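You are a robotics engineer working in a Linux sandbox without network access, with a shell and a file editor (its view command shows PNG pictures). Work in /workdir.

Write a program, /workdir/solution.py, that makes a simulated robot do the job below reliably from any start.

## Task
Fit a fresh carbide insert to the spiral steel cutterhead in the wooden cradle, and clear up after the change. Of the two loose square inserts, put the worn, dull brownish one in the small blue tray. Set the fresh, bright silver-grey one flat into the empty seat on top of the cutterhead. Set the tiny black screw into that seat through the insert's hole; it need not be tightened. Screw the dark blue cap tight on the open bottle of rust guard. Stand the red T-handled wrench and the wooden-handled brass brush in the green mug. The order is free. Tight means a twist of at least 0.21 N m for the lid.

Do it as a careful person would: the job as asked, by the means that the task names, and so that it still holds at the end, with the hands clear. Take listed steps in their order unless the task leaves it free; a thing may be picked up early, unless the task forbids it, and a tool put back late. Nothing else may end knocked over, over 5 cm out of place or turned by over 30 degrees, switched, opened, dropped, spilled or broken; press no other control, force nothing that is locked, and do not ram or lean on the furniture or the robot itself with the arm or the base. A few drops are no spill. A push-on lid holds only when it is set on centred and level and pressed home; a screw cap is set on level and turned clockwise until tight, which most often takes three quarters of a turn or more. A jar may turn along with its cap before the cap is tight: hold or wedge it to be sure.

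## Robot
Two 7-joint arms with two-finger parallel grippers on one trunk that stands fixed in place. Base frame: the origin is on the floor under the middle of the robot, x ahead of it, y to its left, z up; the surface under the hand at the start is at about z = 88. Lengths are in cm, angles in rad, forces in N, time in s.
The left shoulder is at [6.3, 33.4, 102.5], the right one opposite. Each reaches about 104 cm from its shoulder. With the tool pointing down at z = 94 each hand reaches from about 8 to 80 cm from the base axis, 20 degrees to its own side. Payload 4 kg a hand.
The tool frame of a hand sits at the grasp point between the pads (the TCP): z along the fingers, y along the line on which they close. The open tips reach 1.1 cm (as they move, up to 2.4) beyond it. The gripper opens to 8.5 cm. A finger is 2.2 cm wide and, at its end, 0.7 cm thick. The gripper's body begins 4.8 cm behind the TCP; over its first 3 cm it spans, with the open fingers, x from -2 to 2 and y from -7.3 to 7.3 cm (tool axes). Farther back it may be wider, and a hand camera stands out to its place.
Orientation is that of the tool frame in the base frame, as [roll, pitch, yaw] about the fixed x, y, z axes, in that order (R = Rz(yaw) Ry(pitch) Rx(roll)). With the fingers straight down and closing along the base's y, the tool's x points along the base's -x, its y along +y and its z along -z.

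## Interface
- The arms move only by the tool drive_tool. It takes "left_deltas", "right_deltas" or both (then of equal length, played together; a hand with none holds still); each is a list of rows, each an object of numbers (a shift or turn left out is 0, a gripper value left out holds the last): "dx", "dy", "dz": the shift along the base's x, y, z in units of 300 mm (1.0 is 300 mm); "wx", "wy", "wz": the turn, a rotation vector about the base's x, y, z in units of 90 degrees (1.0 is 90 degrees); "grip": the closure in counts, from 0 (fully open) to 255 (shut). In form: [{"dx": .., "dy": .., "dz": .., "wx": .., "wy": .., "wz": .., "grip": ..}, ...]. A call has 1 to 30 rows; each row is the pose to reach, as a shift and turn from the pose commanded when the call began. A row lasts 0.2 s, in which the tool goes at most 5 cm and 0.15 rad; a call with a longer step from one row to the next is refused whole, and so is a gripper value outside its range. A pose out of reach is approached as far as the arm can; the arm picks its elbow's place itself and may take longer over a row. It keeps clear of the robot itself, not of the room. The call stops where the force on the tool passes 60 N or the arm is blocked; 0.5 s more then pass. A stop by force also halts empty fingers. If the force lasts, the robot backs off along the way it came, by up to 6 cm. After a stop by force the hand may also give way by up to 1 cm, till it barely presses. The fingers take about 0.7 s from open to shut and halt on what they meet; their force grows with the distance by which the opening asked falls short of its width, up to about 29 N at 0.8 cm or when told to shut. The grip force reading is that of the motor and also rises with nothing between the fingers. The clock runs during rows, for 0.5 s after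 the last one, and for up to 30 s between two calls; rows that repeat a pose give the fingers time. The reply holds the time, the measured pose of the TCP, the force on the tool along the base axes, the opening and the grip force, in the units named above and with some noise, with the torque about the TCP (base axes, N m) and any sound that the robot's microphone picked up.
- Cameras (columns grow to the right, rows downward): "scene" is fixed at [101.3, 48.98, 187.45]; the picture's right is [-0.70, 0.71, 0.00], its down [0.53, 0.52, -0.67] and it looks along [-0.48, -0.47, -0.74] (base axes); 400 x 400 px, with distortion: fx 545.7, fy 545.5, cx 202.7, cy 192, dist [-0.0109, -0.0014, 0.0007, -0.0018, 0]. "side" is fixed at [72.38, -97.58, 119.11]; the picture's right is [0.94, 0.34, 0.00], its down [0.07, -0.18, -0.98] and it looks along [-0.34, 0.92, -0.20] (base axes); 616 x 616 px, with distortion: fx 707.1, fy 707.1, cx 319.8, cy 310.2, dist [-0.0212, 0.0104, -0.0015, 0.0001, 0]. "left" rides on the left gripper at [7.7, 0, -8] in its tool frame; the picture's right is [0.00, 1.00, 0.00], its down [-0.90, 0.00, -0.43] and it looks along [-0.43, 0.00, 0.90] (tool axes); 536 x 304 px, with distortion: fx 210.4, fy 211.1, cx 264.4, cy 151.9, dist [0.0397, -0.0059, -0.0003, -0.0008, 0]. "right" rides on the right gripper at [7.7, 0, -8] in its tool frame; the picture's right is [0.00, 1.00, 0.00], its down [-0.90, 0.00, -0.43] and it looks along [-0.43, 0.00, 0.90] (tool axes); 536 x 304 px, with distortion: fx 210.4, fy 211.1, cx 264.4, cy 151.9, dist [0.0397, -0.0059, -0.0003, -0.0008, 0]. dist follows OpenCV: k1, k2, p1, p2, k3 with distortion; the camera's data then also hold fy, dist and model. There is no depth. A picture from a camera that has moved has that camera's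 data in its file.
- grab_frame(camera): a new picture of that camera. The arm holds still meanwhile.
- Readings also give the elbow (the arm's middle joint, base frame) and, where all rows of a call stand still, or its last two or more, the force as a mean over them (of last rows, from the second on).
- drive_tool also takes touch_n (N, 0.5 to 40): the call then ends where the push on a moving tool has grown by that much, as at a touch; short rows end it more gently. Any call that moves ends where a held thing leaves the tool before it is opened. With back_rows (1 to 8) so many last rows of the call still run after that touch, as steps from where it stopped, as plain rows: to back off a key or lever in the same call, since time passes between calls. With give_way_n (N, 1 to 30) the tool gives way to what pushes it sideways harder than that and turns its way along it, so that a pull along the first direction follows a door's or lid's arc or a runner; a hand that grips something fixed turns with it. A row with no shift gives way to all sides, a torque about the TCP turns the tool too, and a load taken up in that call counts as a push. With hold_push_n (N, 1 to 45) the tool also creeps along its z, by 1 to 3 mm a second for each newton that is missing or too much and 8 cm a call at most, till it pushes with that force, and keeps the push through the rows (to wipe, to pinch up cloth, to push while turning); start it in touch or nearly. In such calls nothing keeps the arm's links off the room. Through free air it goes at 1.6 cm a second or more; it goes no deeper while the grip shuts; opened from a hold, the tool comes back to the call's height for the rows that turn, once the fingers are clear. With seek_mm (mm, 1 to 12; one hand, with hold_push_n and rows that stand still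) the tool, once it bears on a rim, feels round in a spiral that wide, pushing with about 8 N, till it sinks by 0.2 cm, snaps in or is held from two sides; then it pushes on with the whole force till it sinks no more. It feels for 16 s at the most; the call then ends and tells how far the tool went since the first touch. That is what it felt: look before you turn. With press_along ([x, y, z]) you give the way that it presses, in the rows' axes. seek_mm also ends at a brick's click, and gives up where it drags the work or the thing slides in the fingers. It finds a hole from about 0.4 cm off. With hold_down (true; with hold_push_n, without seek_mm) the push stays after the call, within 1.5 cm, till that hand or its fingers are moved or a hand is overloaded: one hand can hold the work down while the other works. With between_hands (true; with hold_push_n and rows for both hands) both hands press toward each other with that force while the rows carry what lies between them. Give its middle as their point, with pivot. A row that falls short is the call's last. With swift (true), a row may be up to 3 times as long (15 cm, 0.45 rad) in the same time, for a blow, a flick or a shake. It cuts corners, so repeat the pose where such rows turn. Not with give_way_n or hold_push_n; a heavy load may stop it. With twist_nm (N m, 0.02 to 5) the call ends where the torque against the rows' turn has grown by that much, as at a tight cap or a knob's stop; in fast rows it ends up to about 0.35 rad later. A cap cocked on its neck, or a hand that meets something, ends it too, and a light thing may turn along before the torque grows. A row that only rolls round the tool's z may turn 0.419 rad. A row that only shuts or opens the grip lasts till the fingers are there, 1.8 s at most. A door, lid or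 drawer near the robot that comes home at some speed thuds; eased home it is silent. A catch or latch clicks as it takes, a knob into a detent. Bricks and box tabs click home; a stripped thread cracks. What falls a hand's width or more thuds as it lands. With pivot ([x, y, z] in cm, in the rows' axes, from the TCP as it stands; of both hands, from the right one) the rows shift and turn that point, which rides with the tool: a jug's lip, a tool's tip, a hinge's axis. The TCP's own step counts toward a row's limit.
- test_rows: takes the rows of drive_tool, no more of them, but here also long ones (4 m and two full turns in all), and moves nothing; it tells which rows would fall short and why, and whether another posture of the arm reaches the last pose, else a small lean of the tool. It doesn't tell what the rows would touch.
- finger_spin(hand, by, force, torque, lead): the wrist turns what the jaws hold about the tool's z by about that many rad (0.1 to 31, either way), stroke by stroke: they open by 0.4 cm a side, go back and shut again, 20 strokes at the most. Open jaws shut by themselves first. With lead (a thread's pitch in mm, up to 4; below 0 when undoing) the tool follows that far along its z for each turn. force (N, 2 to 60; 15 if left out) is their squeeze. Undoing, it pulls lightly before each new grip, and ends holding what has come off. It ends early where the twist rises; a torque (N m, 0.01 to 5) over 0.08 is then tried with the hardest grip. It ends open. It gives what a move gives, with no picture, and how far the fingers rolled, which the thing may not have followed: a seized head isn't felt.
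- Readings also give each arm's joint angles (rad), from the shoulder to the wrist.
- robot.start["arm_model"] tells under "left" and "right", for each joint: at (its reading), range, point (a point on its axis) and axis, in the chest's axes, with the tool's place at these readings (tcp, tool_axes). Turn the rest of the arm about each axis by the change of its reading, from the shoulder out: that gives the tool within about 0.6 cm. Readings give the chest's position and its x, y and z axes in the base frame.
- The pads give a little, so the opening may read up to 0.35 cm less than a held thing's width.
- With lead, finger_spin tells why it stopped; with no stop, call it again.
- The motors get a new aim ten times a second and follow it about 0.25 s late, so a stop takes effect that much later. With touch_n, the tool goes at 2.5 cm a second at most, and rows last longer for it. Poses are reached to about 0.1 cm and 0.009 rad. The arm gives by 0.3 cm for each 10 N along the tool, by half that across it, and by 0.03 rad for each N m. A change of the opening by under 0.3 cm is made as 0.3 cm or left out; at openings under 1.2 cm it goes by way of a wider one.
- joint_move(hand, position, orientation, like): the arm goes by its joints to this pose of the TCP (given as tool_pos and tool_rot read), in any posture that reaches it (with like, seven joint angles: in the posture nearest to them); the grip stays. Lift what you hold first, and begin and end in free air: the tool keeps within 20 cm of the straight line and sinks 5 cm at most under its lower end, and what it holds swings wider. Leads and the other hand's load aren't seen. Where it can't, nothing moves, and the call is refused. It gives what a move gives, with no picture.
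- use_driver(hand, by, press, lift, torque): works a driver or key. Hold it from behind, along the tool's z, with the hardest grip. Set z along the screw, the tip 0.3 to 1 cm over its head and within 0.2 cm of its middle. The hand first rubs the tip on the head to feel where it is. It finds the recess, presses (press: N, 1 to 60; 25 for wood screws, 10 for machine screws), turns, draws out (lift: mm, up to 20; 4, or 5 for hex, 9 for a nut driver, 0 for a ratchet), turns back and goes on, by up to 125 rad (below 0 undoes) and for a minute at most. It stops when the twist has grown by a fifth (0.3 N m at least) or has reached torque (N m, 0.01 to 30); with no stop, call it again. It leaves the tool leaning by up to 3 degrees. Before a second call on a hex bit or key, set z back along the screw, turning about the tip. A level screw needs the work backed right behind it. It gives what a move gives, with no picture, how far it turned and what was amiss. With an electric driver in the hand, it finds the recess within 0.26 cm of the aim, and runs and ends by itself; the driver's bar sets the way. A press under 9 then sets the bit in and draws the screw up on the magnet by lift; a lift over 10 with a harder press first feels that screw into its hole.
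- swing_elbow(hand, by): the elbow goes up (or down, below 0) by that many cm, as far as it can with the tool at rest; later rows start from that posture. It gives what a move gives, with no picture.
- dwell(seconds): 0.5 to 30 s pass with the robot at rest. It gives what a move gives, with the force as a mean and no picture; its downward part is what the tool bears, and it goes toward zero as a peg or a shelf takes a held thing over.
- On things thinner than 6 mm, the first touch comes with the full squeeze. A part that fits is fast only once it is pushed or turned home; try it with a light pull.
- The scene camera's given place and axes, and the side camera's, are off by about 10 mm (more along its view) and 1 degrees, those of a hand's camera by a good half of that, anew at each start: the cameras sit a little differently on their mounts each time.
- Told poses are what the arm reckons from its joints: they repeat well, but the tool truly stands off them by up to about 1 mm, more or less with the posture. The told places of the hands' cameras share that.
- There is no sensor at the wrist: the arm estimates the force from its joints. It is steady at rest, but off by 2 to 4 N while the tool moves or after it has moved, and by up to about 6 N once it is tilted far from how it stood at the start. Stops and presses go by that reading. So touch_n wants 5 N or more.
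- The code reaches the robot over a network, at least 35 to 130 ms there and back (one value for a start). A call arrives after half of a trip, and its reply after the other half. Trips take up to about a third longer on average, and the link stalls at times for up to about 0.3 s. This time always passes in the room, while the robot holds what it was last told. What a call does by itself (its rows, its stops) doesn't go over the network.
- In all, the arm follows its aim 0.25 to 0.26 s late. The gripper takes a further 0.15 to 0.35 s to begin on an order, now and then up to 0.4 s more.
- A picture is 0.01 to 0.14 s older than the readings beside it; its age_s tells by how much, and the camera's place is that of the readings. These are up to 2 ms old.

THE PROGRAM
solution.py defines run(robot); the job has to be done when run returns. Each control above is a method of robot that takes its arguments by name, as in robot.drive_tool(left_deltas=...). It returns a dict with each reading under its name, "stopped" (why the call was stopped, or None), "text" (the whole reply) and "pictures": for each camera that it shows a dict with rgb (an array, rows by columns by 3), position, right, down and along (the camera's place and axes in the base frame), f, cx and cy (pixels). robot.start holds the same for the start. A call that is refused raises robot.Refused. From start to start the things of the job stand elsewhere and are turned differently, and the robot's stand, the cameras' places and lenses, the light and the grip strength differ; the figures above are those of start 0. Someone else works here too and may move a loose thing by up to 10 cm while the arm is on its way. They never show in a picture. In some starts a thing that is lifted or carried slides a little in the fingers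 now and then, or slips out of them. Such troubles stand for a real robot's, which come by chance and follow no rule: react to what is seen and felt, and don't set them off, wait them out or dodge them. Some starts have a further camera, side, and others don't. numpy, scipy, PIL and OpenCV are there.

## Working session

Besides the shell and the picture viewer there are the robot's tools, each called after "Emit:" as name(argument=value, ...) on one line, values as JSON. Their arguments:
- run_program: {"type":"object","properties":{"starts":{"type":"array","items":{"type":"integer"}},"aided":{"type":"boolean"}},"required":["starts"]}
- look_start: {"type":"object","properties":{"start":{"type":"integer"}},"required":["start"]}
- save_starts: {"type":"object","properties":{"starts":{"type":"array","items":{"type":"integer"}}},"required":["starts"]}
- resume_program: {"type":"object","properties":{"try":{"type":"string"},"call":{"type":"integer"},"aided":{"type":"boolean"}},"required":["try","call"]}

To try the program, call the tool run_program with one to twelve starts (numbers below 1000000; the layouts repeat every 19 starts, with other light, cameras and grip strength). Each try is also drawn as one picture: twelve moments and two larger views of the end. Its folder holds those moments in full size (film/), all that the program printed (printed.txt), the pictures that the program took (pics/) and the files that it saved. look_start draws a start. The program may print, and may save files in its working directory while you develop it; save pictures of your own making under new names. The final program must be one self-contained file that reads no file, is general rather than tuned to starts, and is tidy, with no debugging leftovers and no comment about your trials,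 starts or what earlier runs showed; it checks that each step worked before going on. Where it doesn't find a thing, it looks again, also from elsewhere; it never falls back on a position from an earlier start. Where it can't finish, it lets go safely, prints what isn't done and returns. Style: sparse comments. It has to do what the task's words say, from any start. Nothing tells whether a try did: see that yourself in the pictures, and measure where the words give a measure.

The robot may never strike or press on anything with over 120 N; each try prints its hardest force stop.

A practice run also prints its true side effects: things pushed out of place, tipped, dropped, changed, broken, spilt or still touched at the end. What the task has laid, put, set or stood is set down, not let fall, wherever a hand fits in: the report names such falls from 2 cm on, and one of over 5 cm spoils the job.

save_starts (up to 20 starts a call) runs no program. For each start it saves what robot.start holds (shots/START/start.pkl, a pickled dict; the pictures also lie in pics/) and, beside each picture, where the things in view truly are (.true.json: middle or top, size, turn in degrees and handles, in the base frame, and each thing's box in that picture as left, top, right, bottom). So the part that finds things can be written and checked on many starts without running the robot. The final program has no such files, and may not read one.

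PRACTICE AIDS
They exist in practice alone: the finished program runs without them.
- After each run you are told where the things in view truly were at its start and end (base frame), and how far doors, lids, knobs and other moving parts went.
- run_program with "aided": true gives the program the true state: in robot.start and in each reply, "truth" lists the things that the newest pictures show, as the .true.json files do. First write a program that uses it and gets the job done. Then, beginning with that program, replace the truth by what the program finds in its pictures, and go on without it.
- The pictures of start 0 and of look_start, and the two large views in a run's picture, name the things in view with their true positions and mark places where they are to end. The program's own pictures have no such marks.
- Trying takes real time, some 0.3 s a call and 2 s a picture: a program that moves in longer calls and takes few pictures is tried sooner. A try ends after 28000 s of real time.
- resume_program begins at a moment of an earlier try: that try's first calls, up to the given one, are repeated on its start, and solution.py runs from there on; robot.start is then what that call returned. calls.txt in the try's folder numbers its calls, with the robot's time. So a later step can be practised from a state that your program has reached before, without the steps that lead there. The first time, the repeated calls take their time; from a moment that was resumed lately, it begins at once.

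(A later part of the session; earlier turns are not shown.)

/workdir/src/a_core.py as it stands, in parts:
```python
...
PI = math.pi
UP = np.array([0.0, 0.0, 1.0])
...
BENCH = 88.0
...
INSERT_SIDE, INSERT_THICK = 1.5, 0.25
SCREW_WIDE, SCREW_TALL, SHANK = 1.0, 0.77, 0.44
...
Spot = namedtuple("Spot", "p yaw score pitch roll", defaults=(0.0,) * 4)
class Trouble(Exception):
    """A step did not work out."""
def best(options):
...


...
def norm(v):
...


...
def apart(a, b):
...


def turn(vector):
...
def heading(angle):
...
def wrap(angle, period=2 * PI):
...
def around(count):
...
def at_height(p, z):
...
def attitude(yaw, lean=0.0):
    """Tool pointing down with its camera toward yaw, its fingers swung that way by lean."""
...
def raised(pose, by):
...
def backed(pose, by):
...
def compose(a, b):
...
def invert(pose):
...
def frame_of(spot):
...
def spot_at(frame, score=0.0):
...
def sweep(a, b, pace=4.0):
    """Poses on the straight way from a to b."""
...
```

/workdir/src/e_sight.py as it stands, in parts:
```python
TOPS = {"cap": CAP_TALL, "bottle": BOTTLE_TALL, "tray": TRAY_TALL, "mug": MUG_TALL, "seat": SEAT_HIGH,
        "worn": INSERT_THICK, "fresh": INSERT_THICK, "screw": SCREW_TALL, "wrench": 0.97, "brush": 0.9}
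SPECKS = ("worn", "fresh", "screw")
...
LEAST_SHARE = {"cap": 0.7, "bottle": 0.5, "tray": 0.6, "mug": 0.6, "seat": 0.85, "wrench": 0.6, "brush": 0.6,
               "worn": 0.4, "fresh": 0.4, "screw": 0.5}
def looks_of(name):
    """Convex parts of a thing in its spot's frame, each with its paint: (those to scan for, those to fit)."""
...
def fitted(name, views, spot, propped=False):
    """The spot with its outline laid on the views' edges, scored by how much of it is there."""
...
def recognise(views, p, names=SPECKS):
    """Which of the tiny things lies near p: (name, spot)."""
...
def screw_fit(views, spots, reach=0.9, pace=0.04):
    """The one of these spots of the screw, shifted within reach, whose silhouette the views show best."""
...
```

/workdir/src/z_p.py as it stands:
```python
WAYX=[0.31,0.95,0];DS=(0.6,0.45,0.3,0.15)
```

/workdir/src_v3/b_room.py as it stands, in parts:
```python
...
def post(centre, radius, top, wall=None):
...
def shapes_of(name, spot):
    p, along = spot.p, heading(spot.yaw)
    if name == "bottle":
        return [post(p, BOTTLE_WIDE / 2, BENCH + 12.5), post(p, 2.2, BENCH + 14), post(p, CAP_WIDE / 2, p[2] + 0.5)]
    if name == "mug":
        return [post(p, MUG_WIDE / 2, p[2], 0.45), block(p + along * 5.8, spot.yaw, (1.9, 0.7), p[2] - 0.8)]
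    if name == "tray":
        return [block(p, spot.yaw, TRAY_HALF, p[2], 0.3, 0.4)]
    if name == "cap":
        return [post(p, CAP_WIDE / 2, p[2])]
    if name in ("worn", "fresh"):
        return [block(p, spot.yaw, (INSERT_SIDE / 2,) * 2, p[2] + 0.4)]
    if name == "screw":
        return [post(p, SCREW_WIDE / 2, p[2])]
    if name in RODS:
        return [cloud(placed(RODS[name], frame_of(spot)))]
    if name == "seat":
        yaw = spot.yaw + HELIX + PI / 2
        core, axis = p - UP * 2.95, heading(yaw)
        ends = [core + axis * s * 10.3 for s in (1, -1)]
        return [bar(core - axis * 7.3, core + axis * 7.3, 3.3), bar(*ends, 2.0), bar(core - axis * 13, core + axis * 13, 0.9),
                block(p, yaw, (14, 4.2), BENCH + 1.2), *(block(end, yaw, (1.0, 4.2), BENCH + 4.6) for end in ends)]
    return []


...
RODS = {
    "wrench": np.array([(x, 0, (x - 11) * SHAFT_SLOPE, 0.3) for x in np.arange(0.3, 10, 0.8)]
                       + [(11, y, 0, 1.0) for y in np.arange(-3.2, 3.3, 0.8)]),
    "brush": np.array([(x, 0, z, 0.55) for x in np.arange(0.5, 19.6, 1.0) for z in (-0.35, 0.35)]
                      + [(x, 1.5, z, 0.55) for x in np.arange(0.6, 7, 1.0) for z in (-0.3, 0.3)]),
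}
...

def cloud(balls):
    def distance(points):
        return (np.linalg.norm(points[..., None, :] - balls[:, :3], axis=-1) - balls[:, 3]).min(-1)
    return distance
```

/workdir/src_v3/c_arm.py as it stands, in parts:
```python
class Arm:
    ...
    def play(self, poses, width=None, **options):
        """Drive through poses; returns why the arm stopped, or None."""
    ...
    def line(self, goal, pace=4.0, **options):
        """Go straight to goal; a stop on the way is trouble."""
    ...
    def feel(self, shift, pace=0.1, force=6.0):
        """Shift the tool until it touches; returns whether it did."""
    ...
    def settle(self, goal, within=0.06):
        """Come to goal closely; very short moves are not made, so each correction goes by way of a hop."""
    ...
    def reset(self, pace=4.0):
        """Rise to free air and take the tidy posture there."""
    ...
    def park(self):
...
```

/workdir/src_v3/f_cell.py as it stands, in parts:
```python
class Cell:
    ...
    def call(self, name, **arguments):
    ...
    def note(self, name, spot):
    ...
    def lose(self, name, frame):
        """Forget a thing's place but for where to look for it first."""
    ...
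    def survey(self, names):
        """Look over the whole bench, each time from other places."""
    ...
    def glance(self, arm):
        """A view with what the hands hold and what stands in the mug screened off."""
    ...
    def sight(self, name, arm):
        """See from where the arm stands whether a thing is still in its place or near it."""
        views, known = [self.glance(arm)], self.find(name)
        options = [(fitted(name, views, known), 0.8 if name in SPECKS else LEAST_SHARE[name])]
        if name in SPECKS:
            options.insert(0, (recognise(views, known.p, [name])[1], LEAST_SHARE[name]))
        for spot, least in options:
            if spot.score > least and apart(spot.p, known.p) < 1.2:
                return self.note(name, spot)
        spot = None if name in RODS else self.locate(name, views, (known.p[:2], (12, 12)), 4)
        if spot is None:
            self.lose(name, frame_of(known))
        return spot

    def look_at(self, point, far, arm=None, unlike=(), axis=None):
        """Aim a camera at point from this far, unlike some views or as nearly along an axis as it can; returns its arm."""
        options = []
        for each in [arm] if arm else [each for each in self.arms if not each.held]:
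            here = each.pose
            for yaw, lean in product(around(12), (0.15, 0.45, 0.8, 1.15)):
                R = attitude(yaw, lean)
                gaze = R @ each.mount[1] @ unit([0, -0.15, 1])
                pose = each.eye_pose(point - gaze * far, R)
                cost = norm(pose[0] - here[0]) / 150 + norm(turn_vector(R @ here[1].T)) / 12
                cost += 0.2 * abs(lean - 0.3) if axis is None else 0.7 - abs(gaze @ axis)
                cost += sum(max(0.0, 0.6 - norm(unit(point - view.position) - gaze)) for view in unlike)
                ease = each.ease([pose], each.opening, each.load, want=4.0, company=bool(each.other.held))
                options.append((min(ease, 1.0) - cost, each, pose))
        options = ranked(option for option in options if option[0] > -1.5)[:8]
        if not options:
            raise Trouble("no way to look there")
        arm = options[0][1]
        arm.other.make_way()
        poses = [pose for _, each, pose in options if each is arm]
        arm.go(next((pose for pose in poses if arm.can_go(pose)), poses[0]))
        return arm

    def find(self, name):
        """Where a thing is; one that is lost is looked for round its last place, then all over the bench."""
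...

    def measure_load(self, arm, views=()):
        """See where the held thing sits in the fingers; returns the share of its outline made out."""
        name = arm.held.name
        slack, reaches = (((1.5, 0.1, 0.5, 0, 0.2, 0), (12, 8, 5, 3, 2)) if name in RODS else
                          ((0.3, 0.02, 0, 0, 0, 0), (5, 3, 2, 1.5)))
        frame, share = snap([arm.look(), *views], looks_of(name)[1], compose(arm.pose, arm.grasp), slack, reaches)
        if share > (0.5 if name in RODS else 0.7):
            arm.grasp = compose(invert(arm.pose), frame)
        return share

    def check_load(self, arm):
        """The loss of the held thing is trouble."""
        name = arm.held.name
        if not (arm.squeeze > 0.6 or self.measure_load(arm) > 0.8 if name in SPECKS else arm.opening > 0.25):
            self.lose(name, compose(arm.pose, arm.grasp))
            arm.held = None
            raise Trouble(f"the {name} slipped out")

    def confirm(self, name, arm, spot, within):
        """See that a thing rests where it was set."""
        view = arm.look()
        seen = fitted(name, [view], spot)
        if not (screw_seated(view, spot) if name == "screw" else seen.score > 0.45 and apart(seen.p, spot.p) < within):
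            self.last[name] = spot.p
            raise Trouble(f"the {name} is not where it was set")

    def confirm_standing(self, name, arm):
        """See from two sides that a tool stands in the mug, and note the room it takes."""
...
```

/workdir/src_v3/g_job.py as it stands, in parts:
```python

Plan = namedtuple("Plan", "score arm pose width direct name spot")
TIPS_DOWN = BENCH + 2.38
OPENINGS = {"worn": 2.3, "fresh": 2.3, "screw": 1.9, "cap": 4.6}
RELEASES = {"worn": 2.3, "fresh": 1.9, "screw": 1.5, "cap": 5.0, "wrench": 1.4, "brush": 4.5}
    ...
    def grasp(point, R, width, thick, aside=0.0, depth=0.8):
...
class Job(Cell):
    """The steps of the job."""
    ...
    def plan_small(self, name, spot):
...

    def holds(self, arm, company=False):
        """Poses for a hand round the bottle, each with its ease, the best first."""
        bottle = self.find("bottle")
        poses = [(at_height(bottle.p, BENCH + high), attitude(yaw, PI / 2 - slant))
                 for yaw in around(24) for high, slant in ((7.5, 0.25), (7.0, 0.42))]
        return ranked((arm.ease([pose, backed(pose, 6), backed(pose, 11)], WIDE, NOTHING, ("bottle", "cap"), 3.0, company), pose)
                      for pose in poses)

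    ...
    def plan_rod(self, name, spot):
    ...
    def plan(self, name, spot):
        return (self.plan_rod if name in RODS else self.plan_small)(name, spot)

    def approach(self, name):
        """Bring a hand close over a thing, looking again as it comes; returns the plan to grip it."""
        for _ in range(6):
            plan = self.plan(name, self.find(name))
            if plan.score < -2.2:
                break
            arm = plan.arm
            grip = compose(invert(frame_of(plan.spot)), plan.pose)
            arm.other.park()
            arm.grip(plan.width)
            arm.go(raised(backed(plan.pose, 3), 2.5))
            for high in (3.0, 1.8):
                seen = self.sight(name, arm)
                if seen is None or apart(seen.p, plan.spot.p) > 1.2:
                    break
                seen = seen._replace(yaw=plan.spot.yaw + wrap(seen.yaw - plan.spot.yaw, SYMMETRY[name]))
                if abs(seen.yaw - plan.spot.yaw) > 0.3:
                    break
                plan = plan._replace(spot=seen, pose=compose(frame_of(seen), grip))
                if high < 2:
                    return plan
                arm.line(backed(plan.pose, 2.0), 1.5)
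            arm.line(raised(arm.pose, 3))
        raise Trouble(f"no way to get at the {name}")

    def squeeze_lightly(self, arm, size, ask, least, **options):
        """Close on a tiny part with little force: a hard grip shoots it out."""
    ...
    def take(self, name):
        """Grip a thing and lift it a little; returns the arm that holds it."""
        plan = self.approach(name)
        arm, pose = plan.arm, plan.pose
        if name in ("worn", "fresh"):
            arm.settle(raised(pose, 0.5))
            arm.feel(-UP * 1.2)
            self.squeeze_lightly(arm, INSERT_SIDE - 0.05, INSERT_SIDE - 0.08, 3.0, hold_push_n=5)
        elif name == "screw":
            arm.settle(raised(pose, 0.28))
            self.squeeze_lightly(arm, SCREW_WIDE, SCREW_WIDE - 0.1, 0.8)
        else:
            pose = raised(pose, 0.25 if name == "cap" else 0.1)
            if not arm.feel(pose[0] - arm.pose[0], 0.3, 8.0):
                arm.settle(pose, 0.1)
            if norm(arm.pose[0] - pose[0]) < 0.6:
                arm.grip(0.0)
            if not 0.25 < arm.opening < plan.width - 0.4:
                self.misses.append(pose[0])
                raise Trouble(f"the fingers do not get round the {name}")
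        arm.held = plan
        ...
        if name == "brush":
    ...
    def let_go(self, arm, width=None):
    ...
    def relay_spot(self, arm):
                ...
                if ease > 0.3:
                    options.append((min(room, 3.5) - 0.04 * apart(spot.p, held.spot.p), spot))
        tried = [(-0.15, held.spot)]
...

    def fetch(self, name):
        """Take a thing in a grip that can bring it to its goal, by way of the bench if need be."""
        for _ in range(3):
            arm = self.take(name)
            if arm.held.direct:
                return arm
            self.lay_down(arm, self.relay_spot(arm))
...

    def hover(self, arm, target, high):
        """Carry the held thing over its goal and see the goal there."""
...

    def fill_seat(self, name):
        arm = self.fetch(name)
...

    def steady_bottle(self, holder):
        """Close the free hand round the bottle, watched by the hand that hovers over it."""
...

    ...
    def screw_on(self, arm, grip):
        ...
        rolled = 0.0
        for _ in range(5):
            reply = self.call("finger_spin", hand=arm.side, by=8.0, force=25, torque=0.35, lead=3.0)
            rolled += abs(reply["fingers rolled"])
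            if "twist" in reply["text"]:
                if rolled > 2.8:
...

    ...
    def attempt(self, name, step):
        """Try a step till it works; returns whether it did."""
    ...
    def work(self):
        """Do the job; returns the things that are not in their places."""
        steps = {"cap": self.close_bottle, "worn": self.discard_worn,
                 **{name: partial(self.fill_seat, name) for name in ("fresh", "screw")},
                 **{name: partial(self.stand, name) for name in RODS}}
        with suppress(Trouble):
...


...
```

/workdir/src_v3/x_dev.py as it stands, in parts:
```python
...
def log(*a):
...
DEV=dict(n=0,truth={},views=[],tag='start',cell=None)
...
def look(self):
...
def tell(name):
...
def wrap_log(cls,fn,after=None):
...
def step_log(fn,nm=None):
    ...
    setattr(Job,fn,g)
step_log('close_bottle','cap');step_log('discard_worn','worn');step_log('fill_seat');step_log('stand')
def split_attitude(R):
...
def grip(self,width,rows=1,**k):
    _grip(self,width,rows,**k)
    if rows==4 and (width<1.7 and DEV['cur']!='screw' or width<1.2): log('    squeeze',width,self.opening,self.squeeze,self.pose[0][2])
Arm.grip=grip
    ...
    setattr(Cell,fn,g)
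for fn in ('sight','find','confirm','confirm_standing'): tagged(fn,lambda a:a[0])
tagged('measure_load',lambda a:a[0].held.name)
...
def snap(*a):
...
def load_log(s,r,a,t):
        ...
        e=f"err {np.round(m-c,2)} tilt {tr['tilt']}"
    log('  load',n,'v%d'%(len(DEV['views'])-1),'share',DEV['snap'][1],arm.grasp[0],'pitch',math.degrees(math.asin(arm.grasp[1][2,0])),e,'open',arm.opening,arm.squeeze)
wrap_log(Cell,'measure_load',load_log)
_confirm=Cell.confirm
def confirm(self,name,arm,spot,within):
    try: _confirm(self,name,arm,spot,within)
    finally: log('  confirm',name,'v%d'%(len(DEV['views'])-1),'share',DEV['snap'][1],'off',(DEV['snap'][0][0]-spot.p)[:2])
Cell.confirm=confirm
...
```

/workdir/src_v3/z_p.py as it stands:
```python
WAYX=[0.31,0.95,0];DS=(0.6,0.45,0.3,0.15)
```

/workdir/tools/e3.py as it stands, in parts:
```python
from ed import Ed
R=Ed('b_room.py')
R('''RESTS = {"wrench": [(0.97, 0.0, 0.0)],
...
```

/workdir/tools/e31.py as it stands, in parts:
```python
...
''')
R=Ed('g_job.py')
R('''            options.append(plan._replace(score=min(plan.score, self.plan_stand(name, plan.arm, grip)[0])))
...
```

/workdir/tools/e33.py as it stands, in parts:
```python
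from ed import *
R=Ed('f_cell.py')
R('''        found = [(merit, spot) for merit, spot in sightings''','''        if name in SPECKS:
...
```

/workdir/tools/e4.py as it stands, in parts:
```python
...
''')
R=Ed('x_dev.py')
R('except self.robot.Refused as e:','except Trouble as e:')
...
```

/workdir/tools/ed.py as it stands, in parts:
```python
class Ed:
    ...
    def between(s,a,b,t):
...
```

```bash
cd /workdir/tools && cat > e35.py <<'EOF'
from ed import *
R=Ed('b_room.py')
R('return [post(p, SCREW_WIDE / 2, p[2])]','return [post(p, 0.7, BENCH + SCREW_WIDE)]')
R('''

def cloud(balls):''','''# The screw's frame sits on top of its head, with z along it; these are its height and pitch as it rests.
ON_FOOT, ON_SIDE, ON_HEAD = (SCREW_TALL, 0.0), (0.47, 1.23), (0.0, PI)


def cloud(balls):''')
R=Ed('f_cell.py')
R.between('        options = [(fitted(name, views, known), 0.8','        for spot, least in options','''        if name == "screw":
            options = [(screw_fit(views, [known]), 0.65)]
        elif name in SPECKS:
            options = [(recognise(views, known.p, [name])[1], LEAST_SHARE[name]), (fitted(name, views, known), 0.8)]
        else:
            options = [(fitted(name, views, known), LEAST_SHARE[name])]
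''')
R('(0.15, 0.45, 0.8, 1.15)','(-0.4, 0.15, 0.45, 0.8, 1.15)')
R('''    def measure_load(''','''    def inspect_screw(self):
        """See from two sides where the screw is and how it rests."""
        for axis in around(12)[:4]:
            known = self.find("screw")
            arm = self.look_at(known.p, 17, axis=heading(axis))
            views = [self.glance(arm)]
            views.append(self.glance(self.look_at(known.p, 17, arm, views, heading(axis + PI / 2))))
            rests = [(ON_FOOT, 0.0), (ON_HEAD, 0.0), *product([ON_SIDE], around(48))]
            spot = screw_fit(views, [Spot(at_height(known.p, BENCH + high), yaw, pitch=pitch) for (high, pitch), yaw in rests])
            if spot.score > 0.62:
                return self.note("screw", spot)
            self.lose("screw", frame_of(known))
        raise Trouble("the screw cannot be made out")

    def measure_load(''')
R.between('''        name = arm.held.name
        slack, reaches''','''            arm.grasp = compose(invert(arm.pose), frame)''','''        name, frame, views = arm.held.name, compose(arm.pose, arm.grasp), [arm.look(), *views]
        if name == "screw":
            spot = screw_fit(views, [spot_at(frame)], 0.6)
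            frame, share = frame_of(spot), spot.score
        elif name in RODS:
            frame, share = snap(views, looks_of(name)[1], frame, (1.5, 0.1, 0.5, 0, 0.2, 0), (12, 8, 5, 3, 2))
        else:
            frame, share = snap(views, looks_of(name)[1], frame, (0.3, 0.02, 0, 0, 0, 0), (5, 3, 2, 1.5))
        if share > (0.5 if name in RODS else 0.7):
''')
R('self.measure_load(arm) > 0.8 if','self.measure_load(arm) > 0.78 if')
R('''        """See that a thing rests where it was set."""''','''        """See that a thing rests where it was set; returns its spot."""''')
R('''            raise Trouble(f"the {name} is not where it was set")
''','''            raise Trouble(f"the {name} is not where it was set")
        return seen
''')
R=Ed('g_job.py')
R('''    def holds(self''','''    def plan_toppled(self, spot):
        """Here a direct grip is one that can turn the screw from its head onto its side, or from there onto its foot."""
        if spot.pitch > 2.5:
            grips = [(yaw, attitude(yaw, -0.45), (0, 0, 2.2), 0.42, True) for yaw in around(16)]
        else:
            grips = [(spot.yaw, attitude(spot.yaw + flip, lean), (-0.55 * np.sign(lean), 0, 1.95), ON_SIDE[0], lean > 0.8)
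                     for flip, lean in ((PI, 0.87), *product((0, PI), (0, 0.4, -0.4)))]
        plans, width = [], OPENINGS["screw"]
        for arm, (yaw, R, contact, high, direct) in product(self.arms, grips):
            pose = at_height(spot.p, BENCH + high) - R @ contact, R
            ease = arm.ease([pose, backed(pose, 3), raised(backed(pose, 3), 2.5)], width, skip=("screw",))
            plans.append(Plan(ease - 0.9 * (not direct), arm, pose, width, direct, "screw", spot._replace(yaw=yaw)))
        return best(plans)

    def holds(self''')
R('''        return (self.plan_rod if name in RODS else self.plan_small)(name, spot)
''','''        if name in RODS:
            return self.plan_rod(name, spot)
        return self.plan_toppled(spot) if spot.pitch > 0.5 else self.plan_small(name, spot)
''')
R('plan = self.plan(name, self.find(name))','plan = self.plan(name, self.inspect_screw() if name == "screw" else self.find(name))')
R('''        elif name == "screw":
            arm.settle(raised(pose, 0.28))
            self.squeeze_lightly(arm, SCREW_WIDE, SCREW_WIDE - 0.1, 0.8)
''','''        elif name == "screw":
            arm.settle(raised(pose, 0.4 if plan.spot.pitch == ON_SIDE[1] else 0.28))
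            if plan.spot.pitch == ON_SIDE[1]:
                arm.feel(-UP, force=5.0)
            if plan.spot.pitch == ON_HEAD[1]:
                arm.grip(0.0)
            else:
                self.squeeze_lightly(arm, SCREW_WIDE, SCREW_WIDE - 0.1, 0.8)
''')
R('''        options = []
        for x, y, yaw in product(range(30, 72, 3), range(-45, 46, 3), around(8) if held.name in RODS else [held.spot.yaw]):
            spot = Spot(np.array([x, y, BENCH + high]), yaw, roll=roll)
''','''        pitch, yaws, options = 0.0, around(8) if held.name in RODS else [held.spot.yaw], []
        if held.toppled:
            high, pitch = ON_SIDE if not held.direct else (0.5, 1.82) if held.spot.pitch == ON_HEAD[1] else (SCREW_TALL, 0.1)
            yaws = held.spot.yaw + around(8)
        for x, y, yaw in product(range(30, 72, 3), range(-45, 46, 3), yaws):
            spot = Spot(np.array([x, y, BENCH + high]), yaw, pitch=pitch, roll=roll)
''')
R('options.append((min(room, 3.5) - 0.04 * apart(spot.p, held.spot.p), spot))','options.append((min(room, 3.5) - 0.04 * apart(spot.p, held.spot.p) - 0.1 * abs(wrap(yaw - held.spot.yaw)), spot))')
R('''        for _ in range(3):
            arm = self.take(name)
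            if arm.held.direct:
''','''        for _ in range(5):
            arm = self.take(name)
            if arm.held.direct and not arm.held.toppled:
''')
R('''Plan = namedtuple("Plan", "score arm pose width direct name spot")
''','''Plan = namedtuple("Plan", "score arm pose width direct name spot toppled", defaults=(False,))
''')
R('direct, "screw", spot._replace(yaw=yaw)))','direct, "screw", spot._replace(yaw=yaw), True))')
R.between('    def fill_seat(','    def steady_bottle(','''    def lower_to_seat(self, arm, ahead, aside=0.0):
        """Touch the held part down this far off the seat's middle; returns the pose with the fingertips on its shoulder."""
        pose = self.hover(arm, "seat", 3.5)
        arm.line((pose[0] + UP * 3.5 - heading(self.find("seat").yaw) * 8, pose[1]), 1.5)
        self.measure_load(arm)
        arm.line(raised(pose, 3.5), 1.5)
        arm.line(raised(pose, 1.6), 1.0)
        seat = self.sight("seat", arm) or self.find("seat")
        self.check_load(arm)
        aim = seat.p + heading(seat.yaw) * ahead + pose[1][:, 0] * (aside - arm.grasp[0][0])
        pose = at_height(aim, pose[0][2]), pose[1]
        arm.settle(raised(pose, 0.55), 0.05)
        arm.feel(-UP * 1.2, force=5.0)
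        return pose

    def seat_insert(self):
        """Lay the insert just clear of the seat's shoulder, then slide it home under the fingertips."""
        arm = self.fetch("fresh")
        pose, seat = self.lower_to_seat(arm, 0.25), self.find("seat")
        home, ahead = seat._replace(p=seat.p + UP * INSERT_THICK), heading(seat.yaw)
        expected = home._replace(p=at_height(self.let_go(arm).p, home.p[2]))
        for slides in range(4):
            arm.line(raised(pose, 2.0), 0.7)
            arm.grip(RELEASES["fresh"])
            off = self.confirm("fresh", arm, expected, 0.5).p - home.p
            if slides and norm(off) < 0.07 + 0.06 * slides:
                return
            arm.grip(0.0)
            arm.settle((at_height(home.p + off + ahead * 0.25, pose[0][2] + 0.45), pose[1]), 0.08)
            arm.feel(-UP, force=5.0)
            end = arm.pose[0] - off - ahead * 0.15, pose[1]
            arm.play(sweep(arm.pose, end, 0.1) + [end], hold_push_n=5)
            expected = home
        self.last["fresh"] = home.p
        raise Trouble("the insert does not slide home")

    def seat_screw(self):
        """Set the screw in and give it a turn; it has caught its thread if it stays under a light pull."""
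        arm = self.fetch("screw")
        plan = arm.held
        for aside in (0.0, 0.15, -0.15):
            pose, seat = self.lower_to_seat(arm, 0.0, aside), self.find("seat")
            self.let_go(arm)
            arm.settle(raised(pose, 0.2), 0.08)
            self.call("finger_spin", hand=arm.side, by=2 * PI, force=4, lead=0.8)
            self.squeeze_lightly(arm, SCREW_WIDE, SCREW_WIDE - 0.1, 0.8)
            arm.line(raised(arm.pose, 0.8), 0.2)
            arm.line(raised(pose, 2.0), 0.7)
            if arm.squeeze < 0.6:
                arm.grip(RELEASES["screw"])
                return self.confirm("screw", arm, seat._replace(p=seat.p + UP * SCREW_TALL), 0.2)
            arm.held = plan
        raise Trouble("the screw does not catch in the seat")

''')
R('''        steps = {"cap": self.close_bottle, "worn": self.discard_worn,
                 **{name: partial(self.fill_seat, name) for name in ("fresh", "screw")},
''','''        steps = {"cap": self.close_bottle, "worn": self.discard_worn, "fresh": self.seat_insert, "screw": self.seat_screw,
''')
R=Ed('x_dev.py')
R("step_log('fill_seat')","step_log('seat_insert','fresh');step_log('seat_screw','screw')")
R("    try: _confirm(self,name,arm,spot,within)\n    finally: log('  confirm',name,'v%d'%(len(DEV['views'])-1),'share',DEV['snap'][1],'off',(DEV['snap'][0][0]-spot.p)[:2])","    try: return _confirm(self,name,arm,spot,within)\n    finally: log('  confirm',name,'v%d'%(len(DEV['views'])-1),'share',DEV['snap'][1],'off',(DEV['snap'][0][0]-spot.p)[:2],*(['seat off',(DEV['snap'][0][0]-self.spots['seat'].p)[:2],tell(name)] if name in('fresh','screw') else []))")
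R("'share',DEV['snap'][1],arm.grasp[0]","'share',float(r),arm.grasp[0]")
R("for fn in ('sight',","wrap_log(Cell,'inspect_screw',lambda s,r,a,t:log('  inspect',r.p,'score',r.score,'pitch',r.pitch,'yaw',math.degrees(r.yaw),tell('screw'),'cpu',t))\nfor fn in ('sight',")
R("DEV['cur']!='screw'","DEV.get('cur')!='screw'")
EOF
python e35.py; cd ..; cat > src/z_exp2.py <<'EOF'
def work(self):
    for arm in self.arms: arm.reset()
    self.survey(TOPS)
    self.attempt('fresh',self.seat_insert)
    for pitch in TOPPLE:
        DEV['cur']='screw'
        arm=self.take('screw'); s=arm.held.spot
        p=arm.pose
        arm.line(raised(p,1.0),1.0)
        R=turn(arm.pose[1][:,1]*pitch)@arm.pose[1]
        arm.line((at_height(p[0],p[0][2]+0.5),R),1.0)
        arm.grip(2.0,3); self.lose('screw',compose(arm.pose,arm.grasp)); arm.held=None
        arm.line(raised(arm.pose,4),1.0); arm.look(); log('dropped',tell('screw'))
    self.attempt('screw',self.seat_screw)
    for arm in self.arms: arm.park()
    return []
Job.work=work
EOF
echo "TOPPLE=(-0.6,)" > src/z_p.py; tools/build.sh src/x_dev.py src/z_p.py src/z_exp2.py
```

```text
1850 solution.py
```

Emit:
run_program(starts=[20,26,27], aided=true)

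```text
start 20: the program ran to its end; ended at 186 s after 91 calls; force stops 0; side effects: insert screw tipped; picture: runs/041_start20/film.png
truly, at the start (base frame, cm): worn carbide insert middle [28.7, -27.8, 88.1], turned 154.0 degrees; insert tray middle [34.5, -3.0, 88.8], turned 115.0 degrees; carbide insert middle [29.6, -10.8, 88.1], turned 68.0 degrees; top insert seat top [52.9, 12.0, 95.2], turned -108.0 degrees; insert screw middle [28.8, 25.2, 88.4], turned -129.0 degrees; rust guard bottle middle [44.6, -24.7, 96.1], turned -12.0 degrees; star wrench middle [80.0, -13.2, 88.9], turned -78.0 degrees; mug top [38.2, 44.1, 88.7], turned 47.0 degrees; brass brush middle [61.1, 11.9, 88.9], turned -87.0 degrees; lid middle [30.0, -20.0, 88.8], turned -90.0 degrees; helical cutterhead middle [52.9, 13.0, 92.3], turned -90.0 degrees; polishing block middle [53.4, -21.0, 89.6], turned -5.0 degrees; cutterhead cradle middle [52.9, 12.0, 90.3], turned -90.0 degrees; walnut panel middle [55.9, -34.0, 88.9], turned -90.0 degrees; mug middle [39.4, 45.4, 92.7], turned 47.0 degrees
truly, at the end (base frame, cm): worn carbide insert middle [28.7, -27.8, 88.1], turned 154.0 degrees; insert tray middle [36.7, -12.2, 88.8], turned 108.0 degrees; carbide insert middle [53.0, 12.1, 95.4], turned 72.0 degrees; top insert seat top [52.9, 12.0, 95.2], turned -108.0 degrees; insert screw middle [30.6, 24.4, 88.3], turned -95.0 degrees; rust guard bottle middle [44.6, -24.7, 96.1], turned -12.0 degrees; star wrench middle [80.0, -13.2, 88.9], turned -78.0 degrees; mug top [38.2, 44.1, 88.7], turned 47.0 degrees; brass brush middle [61.1, 11.9, 88.9], turned -87.0 degrees; mug middle [39.4, 45.4, 92.7], turned 47.0 degrees; helical cutterhead middle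 [52.9, 13.0, 92.3], turned -90.0 degrees; cutterhead cradle middle [52.9, 12.0, 90.3], turned -90.0 degrees; waterstone middle [52.4, 41.0, 89.8], turned -90.0 degrees; bench chisel middle [60.9, 40.4, 89.1], turned 180.0 degrees; bench dog middle [68.4, 16.9, 89.1], turned -10.0 degrees; pine board middle [41.5, 79.0, 89.4], turned -90.0 degrees
Traceback (most recent call last):
  File "solution.py", line 1827, in run
    try: _run(robot)
         ~~~~^^^^^^^
  File "solution.py", line 1680, in run
    left = Job(robot).work()
  File "solution.py", line 1846, in work
    arm.line(raised(arm.pose,4),1.0); arm.look(); log('dropped',tell('screw'))
    ~~~~~~~~^^^^^^^^^^^^^^^^^^^^^^^^
  File "solution.py", line 395, in line
    raise Trouble(f"{self.side} arm: {stop}")
<run_path>.Trouble: right arm: out of reach

start 26: the program ran to its end; ended at 243 s after 141 calls; force stops 0; side effects: none; picture: runs/041_start26/film.png
truly, at the start (base frame, cm): worn carbide insert middle [41.1, -16.0, 88.1], turned 37.0 degrees; insert tray middle [67.3, -18.7, 88.8], turned -171.0 degrees; carbide insert middle [31.8, -25.5, 88.1], turned 105.0 degrees; top insert seat top [52.9, 12.0, 95.2], turned -108.0 degrees; insert screw middle [27.4, 20.0, 88.4], turned -58.0 degrees; rust guard bottle middle [49.2, -7.0, 96.1], turned -75.0 degrees; star wrench middle [64.0, -9.0, 88.9], turned -90.0 degrees; mug top [26.9, 10.0, 88.7], turned -43.0 degrees; brass brush middle [61.1, 11.9, 88.9], turned -87.0 degrees; mug middle [28.2, 8.8, 92.7], turned -43.0 degrees; polishing block middle [53.4, -21.0, 89.6], turned -5.0 degrees; lid middle [30.0, -20.0, 88.8], turned -90.0 degrees; helical cutterhead middle [52.9, 13.0, 92.3], turned -90.0 degrees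; walnut panel middle [55.9, -34.0, 88.9], turned -90.0 degrees; cutterhead cradle middle [52.9, 12.0, 90.3], turned -90.0 degrees; bench dog middle [69.2, 0.9, 89.1], turned 5.0 degrees
truly, at the end (base frame, cm): worn carbide insert middle [41.1, -16.0, 88.1], turned 37.0 degrees; insert tray middle [67.3, -18.7, 88.8], turned -171.0 degrees; carbide insert middle [53.0, 12.1, 95.4], turned 161.0 degrees; top insert seat top [52.9, 12.0, 95.2], turned -108.0 degrees; insert screw middle [31.4, 16.0, 88.4], turned -62.0 degrees; rust guard bottle middle [49.2, -7.0, 96.1], turned -75.0 degrees; star wrench middle [64.0, -9.0, 88.9], turned -90.0 degrees; mug top [26.9, 10.0, 88.7], turned -43.0 degrees; brass brush middle [61.1, 11.9, 88.9], turned -87.0 degrees; mug middle [28.2, 8.8, 92.7], turned -43.0 degrees; helical cutterhead middle [52.9, 13.0, 92.3], turned -90.0 degrees; cutterhead cradle middle [52.9, 12.0, 90.3], turned -90.0 degrees; beech blank middle [32.4, -58.0, 90.0], turned -85.0 degrees; waterstone middle [52.4, 41.0, 89.8], turned -90.0 degrees; wax tin lid middle [45.4, -60.0, 91.6], turned -90.0 degrees; wax tin middle [45.4, -60.0, 89.9], turned -90.0 degrees
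7, in run
    try: _run(robot)
         ~~~~^^^^^^^
  File "solution.py", line 1680, in run
    left = Job(robot).work()
  File "solution.py", line 1840, in work
    arm=self.take('screw'); s=arm.held.spot
  File "solution.py", line 1733, in g
    try: r=f(self,*a,**k)
           ~^^^^^^^^^^^^^
  File "solution.py", line 1370, in take
    plan = self.approach(name)
  File "solution.py", line 1733, in g
    try: r=f(self,*a,**k)
           ~^^^^^^^^^^^^^
  File "solution.py", line 1356, in approach
    raise Trouble(f"no way to get at the {name}")
<run_path>.Trouble: no way to get at the screw

start 27: the program ran to its end; ended at 354 s after 198 calls; force stops 0; side effects: insert screw tipped; picture: runs/041_start27/film.png
truly, at the start (base frame, cm): worn carbide insert middle [26.6, -34.0, 88.1], turned 68.0 degrees; insert tray middle [67.3, -27.3, 88.8], turned -40.0 degrees; carbide insert middle [40.8, -31.0, 88.1], turned 167.0 degrees; top insert seat top [47.9, 7.0, 95.2], turned -108.0 degrees; insert screw middle [37.0, -9.1, 88.4], turned 65.0 degrees; rust guard bottle middle [28.9, -11.7, 96.1], turned -124.0 degrees; star wrench middle [77.7, -3.2, 88.9], turned -69.0 degrees; mug top [25.3, 2.0, 88.7], turned 80.0 degrees; brass brush middle [56.1, 6.9, 88.9], turned -87.0 degrees; helical cutterhead middle [47.9, 8.0, 92.3], turned -90.0 degrees; mug middle [25.6, 3.8, 92.7], turned 80.0 degrees; cutterhead cradle middle [47.9, 7.0, 90.3], turned -90.0 degrees; polishing block middle [48.4, -26.0, 89.6], turned -5.0 degrees; lid middle [25.0, -25.0, 88.8], turned -90.0 degrees; walnut panel middle [50.9, -39.0, 88.9], turned -90.0 degrees; bench dog middle [63.4, 11.9, 89.1], turned -10.0 degrees
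truly, at the end (base frame, cm): worn carbide insert middle [26.6, -34.0, 88.1], turned 68.0 degrees; insert tray middle [67.3, -27.3, 88.8], turned -40.0 degrees; carbide insert middle [47.9, 7.0, 95.4], turned -108.0 degrees; top insert seat top [47.9, 7.0, 95.2], turned -108.0 degrees; insert screw middle [37.5, -11.8, 88.3], turned 48.0 degrees; rust guard bottle middle [28.9, -11.7, 96.1], turned -124.0 degrees; star wrench middle [77.7, -3.2, 88.9], turned -69.0 degrees; mug top [25.3, 2.0, 88.7], turned 80.0 degrees; brass brush middle [56.1, 6.9, 88.9], turned -87.0 degrees; beech blank middle [27.4, -63.0, 90.0], turned -85.0 degrees; wax tin lid middle [40.4, -65.0, 91.6], turned -90.0 degrees; wax tin middle [40.4, -65.0, 89.9], turned -90.0 degrees; pine board middle [36.5, 74.0, 89.4], turned -90.0 degrees; sanding block middle [48.4, -55.0, 89.5], turned -5.0 degrees; low-angle block plane middle [53.4, 63.5, 90.6], turned -86.0 degrees; beeswax puck middle [51.4, -67.0, 89.1], turned -90.0 degrees
no place to hand the screw on
no place to hand the screw on
no place to hand the screw on
no place to hand the screw on
no place to hand the screw on
all done
```

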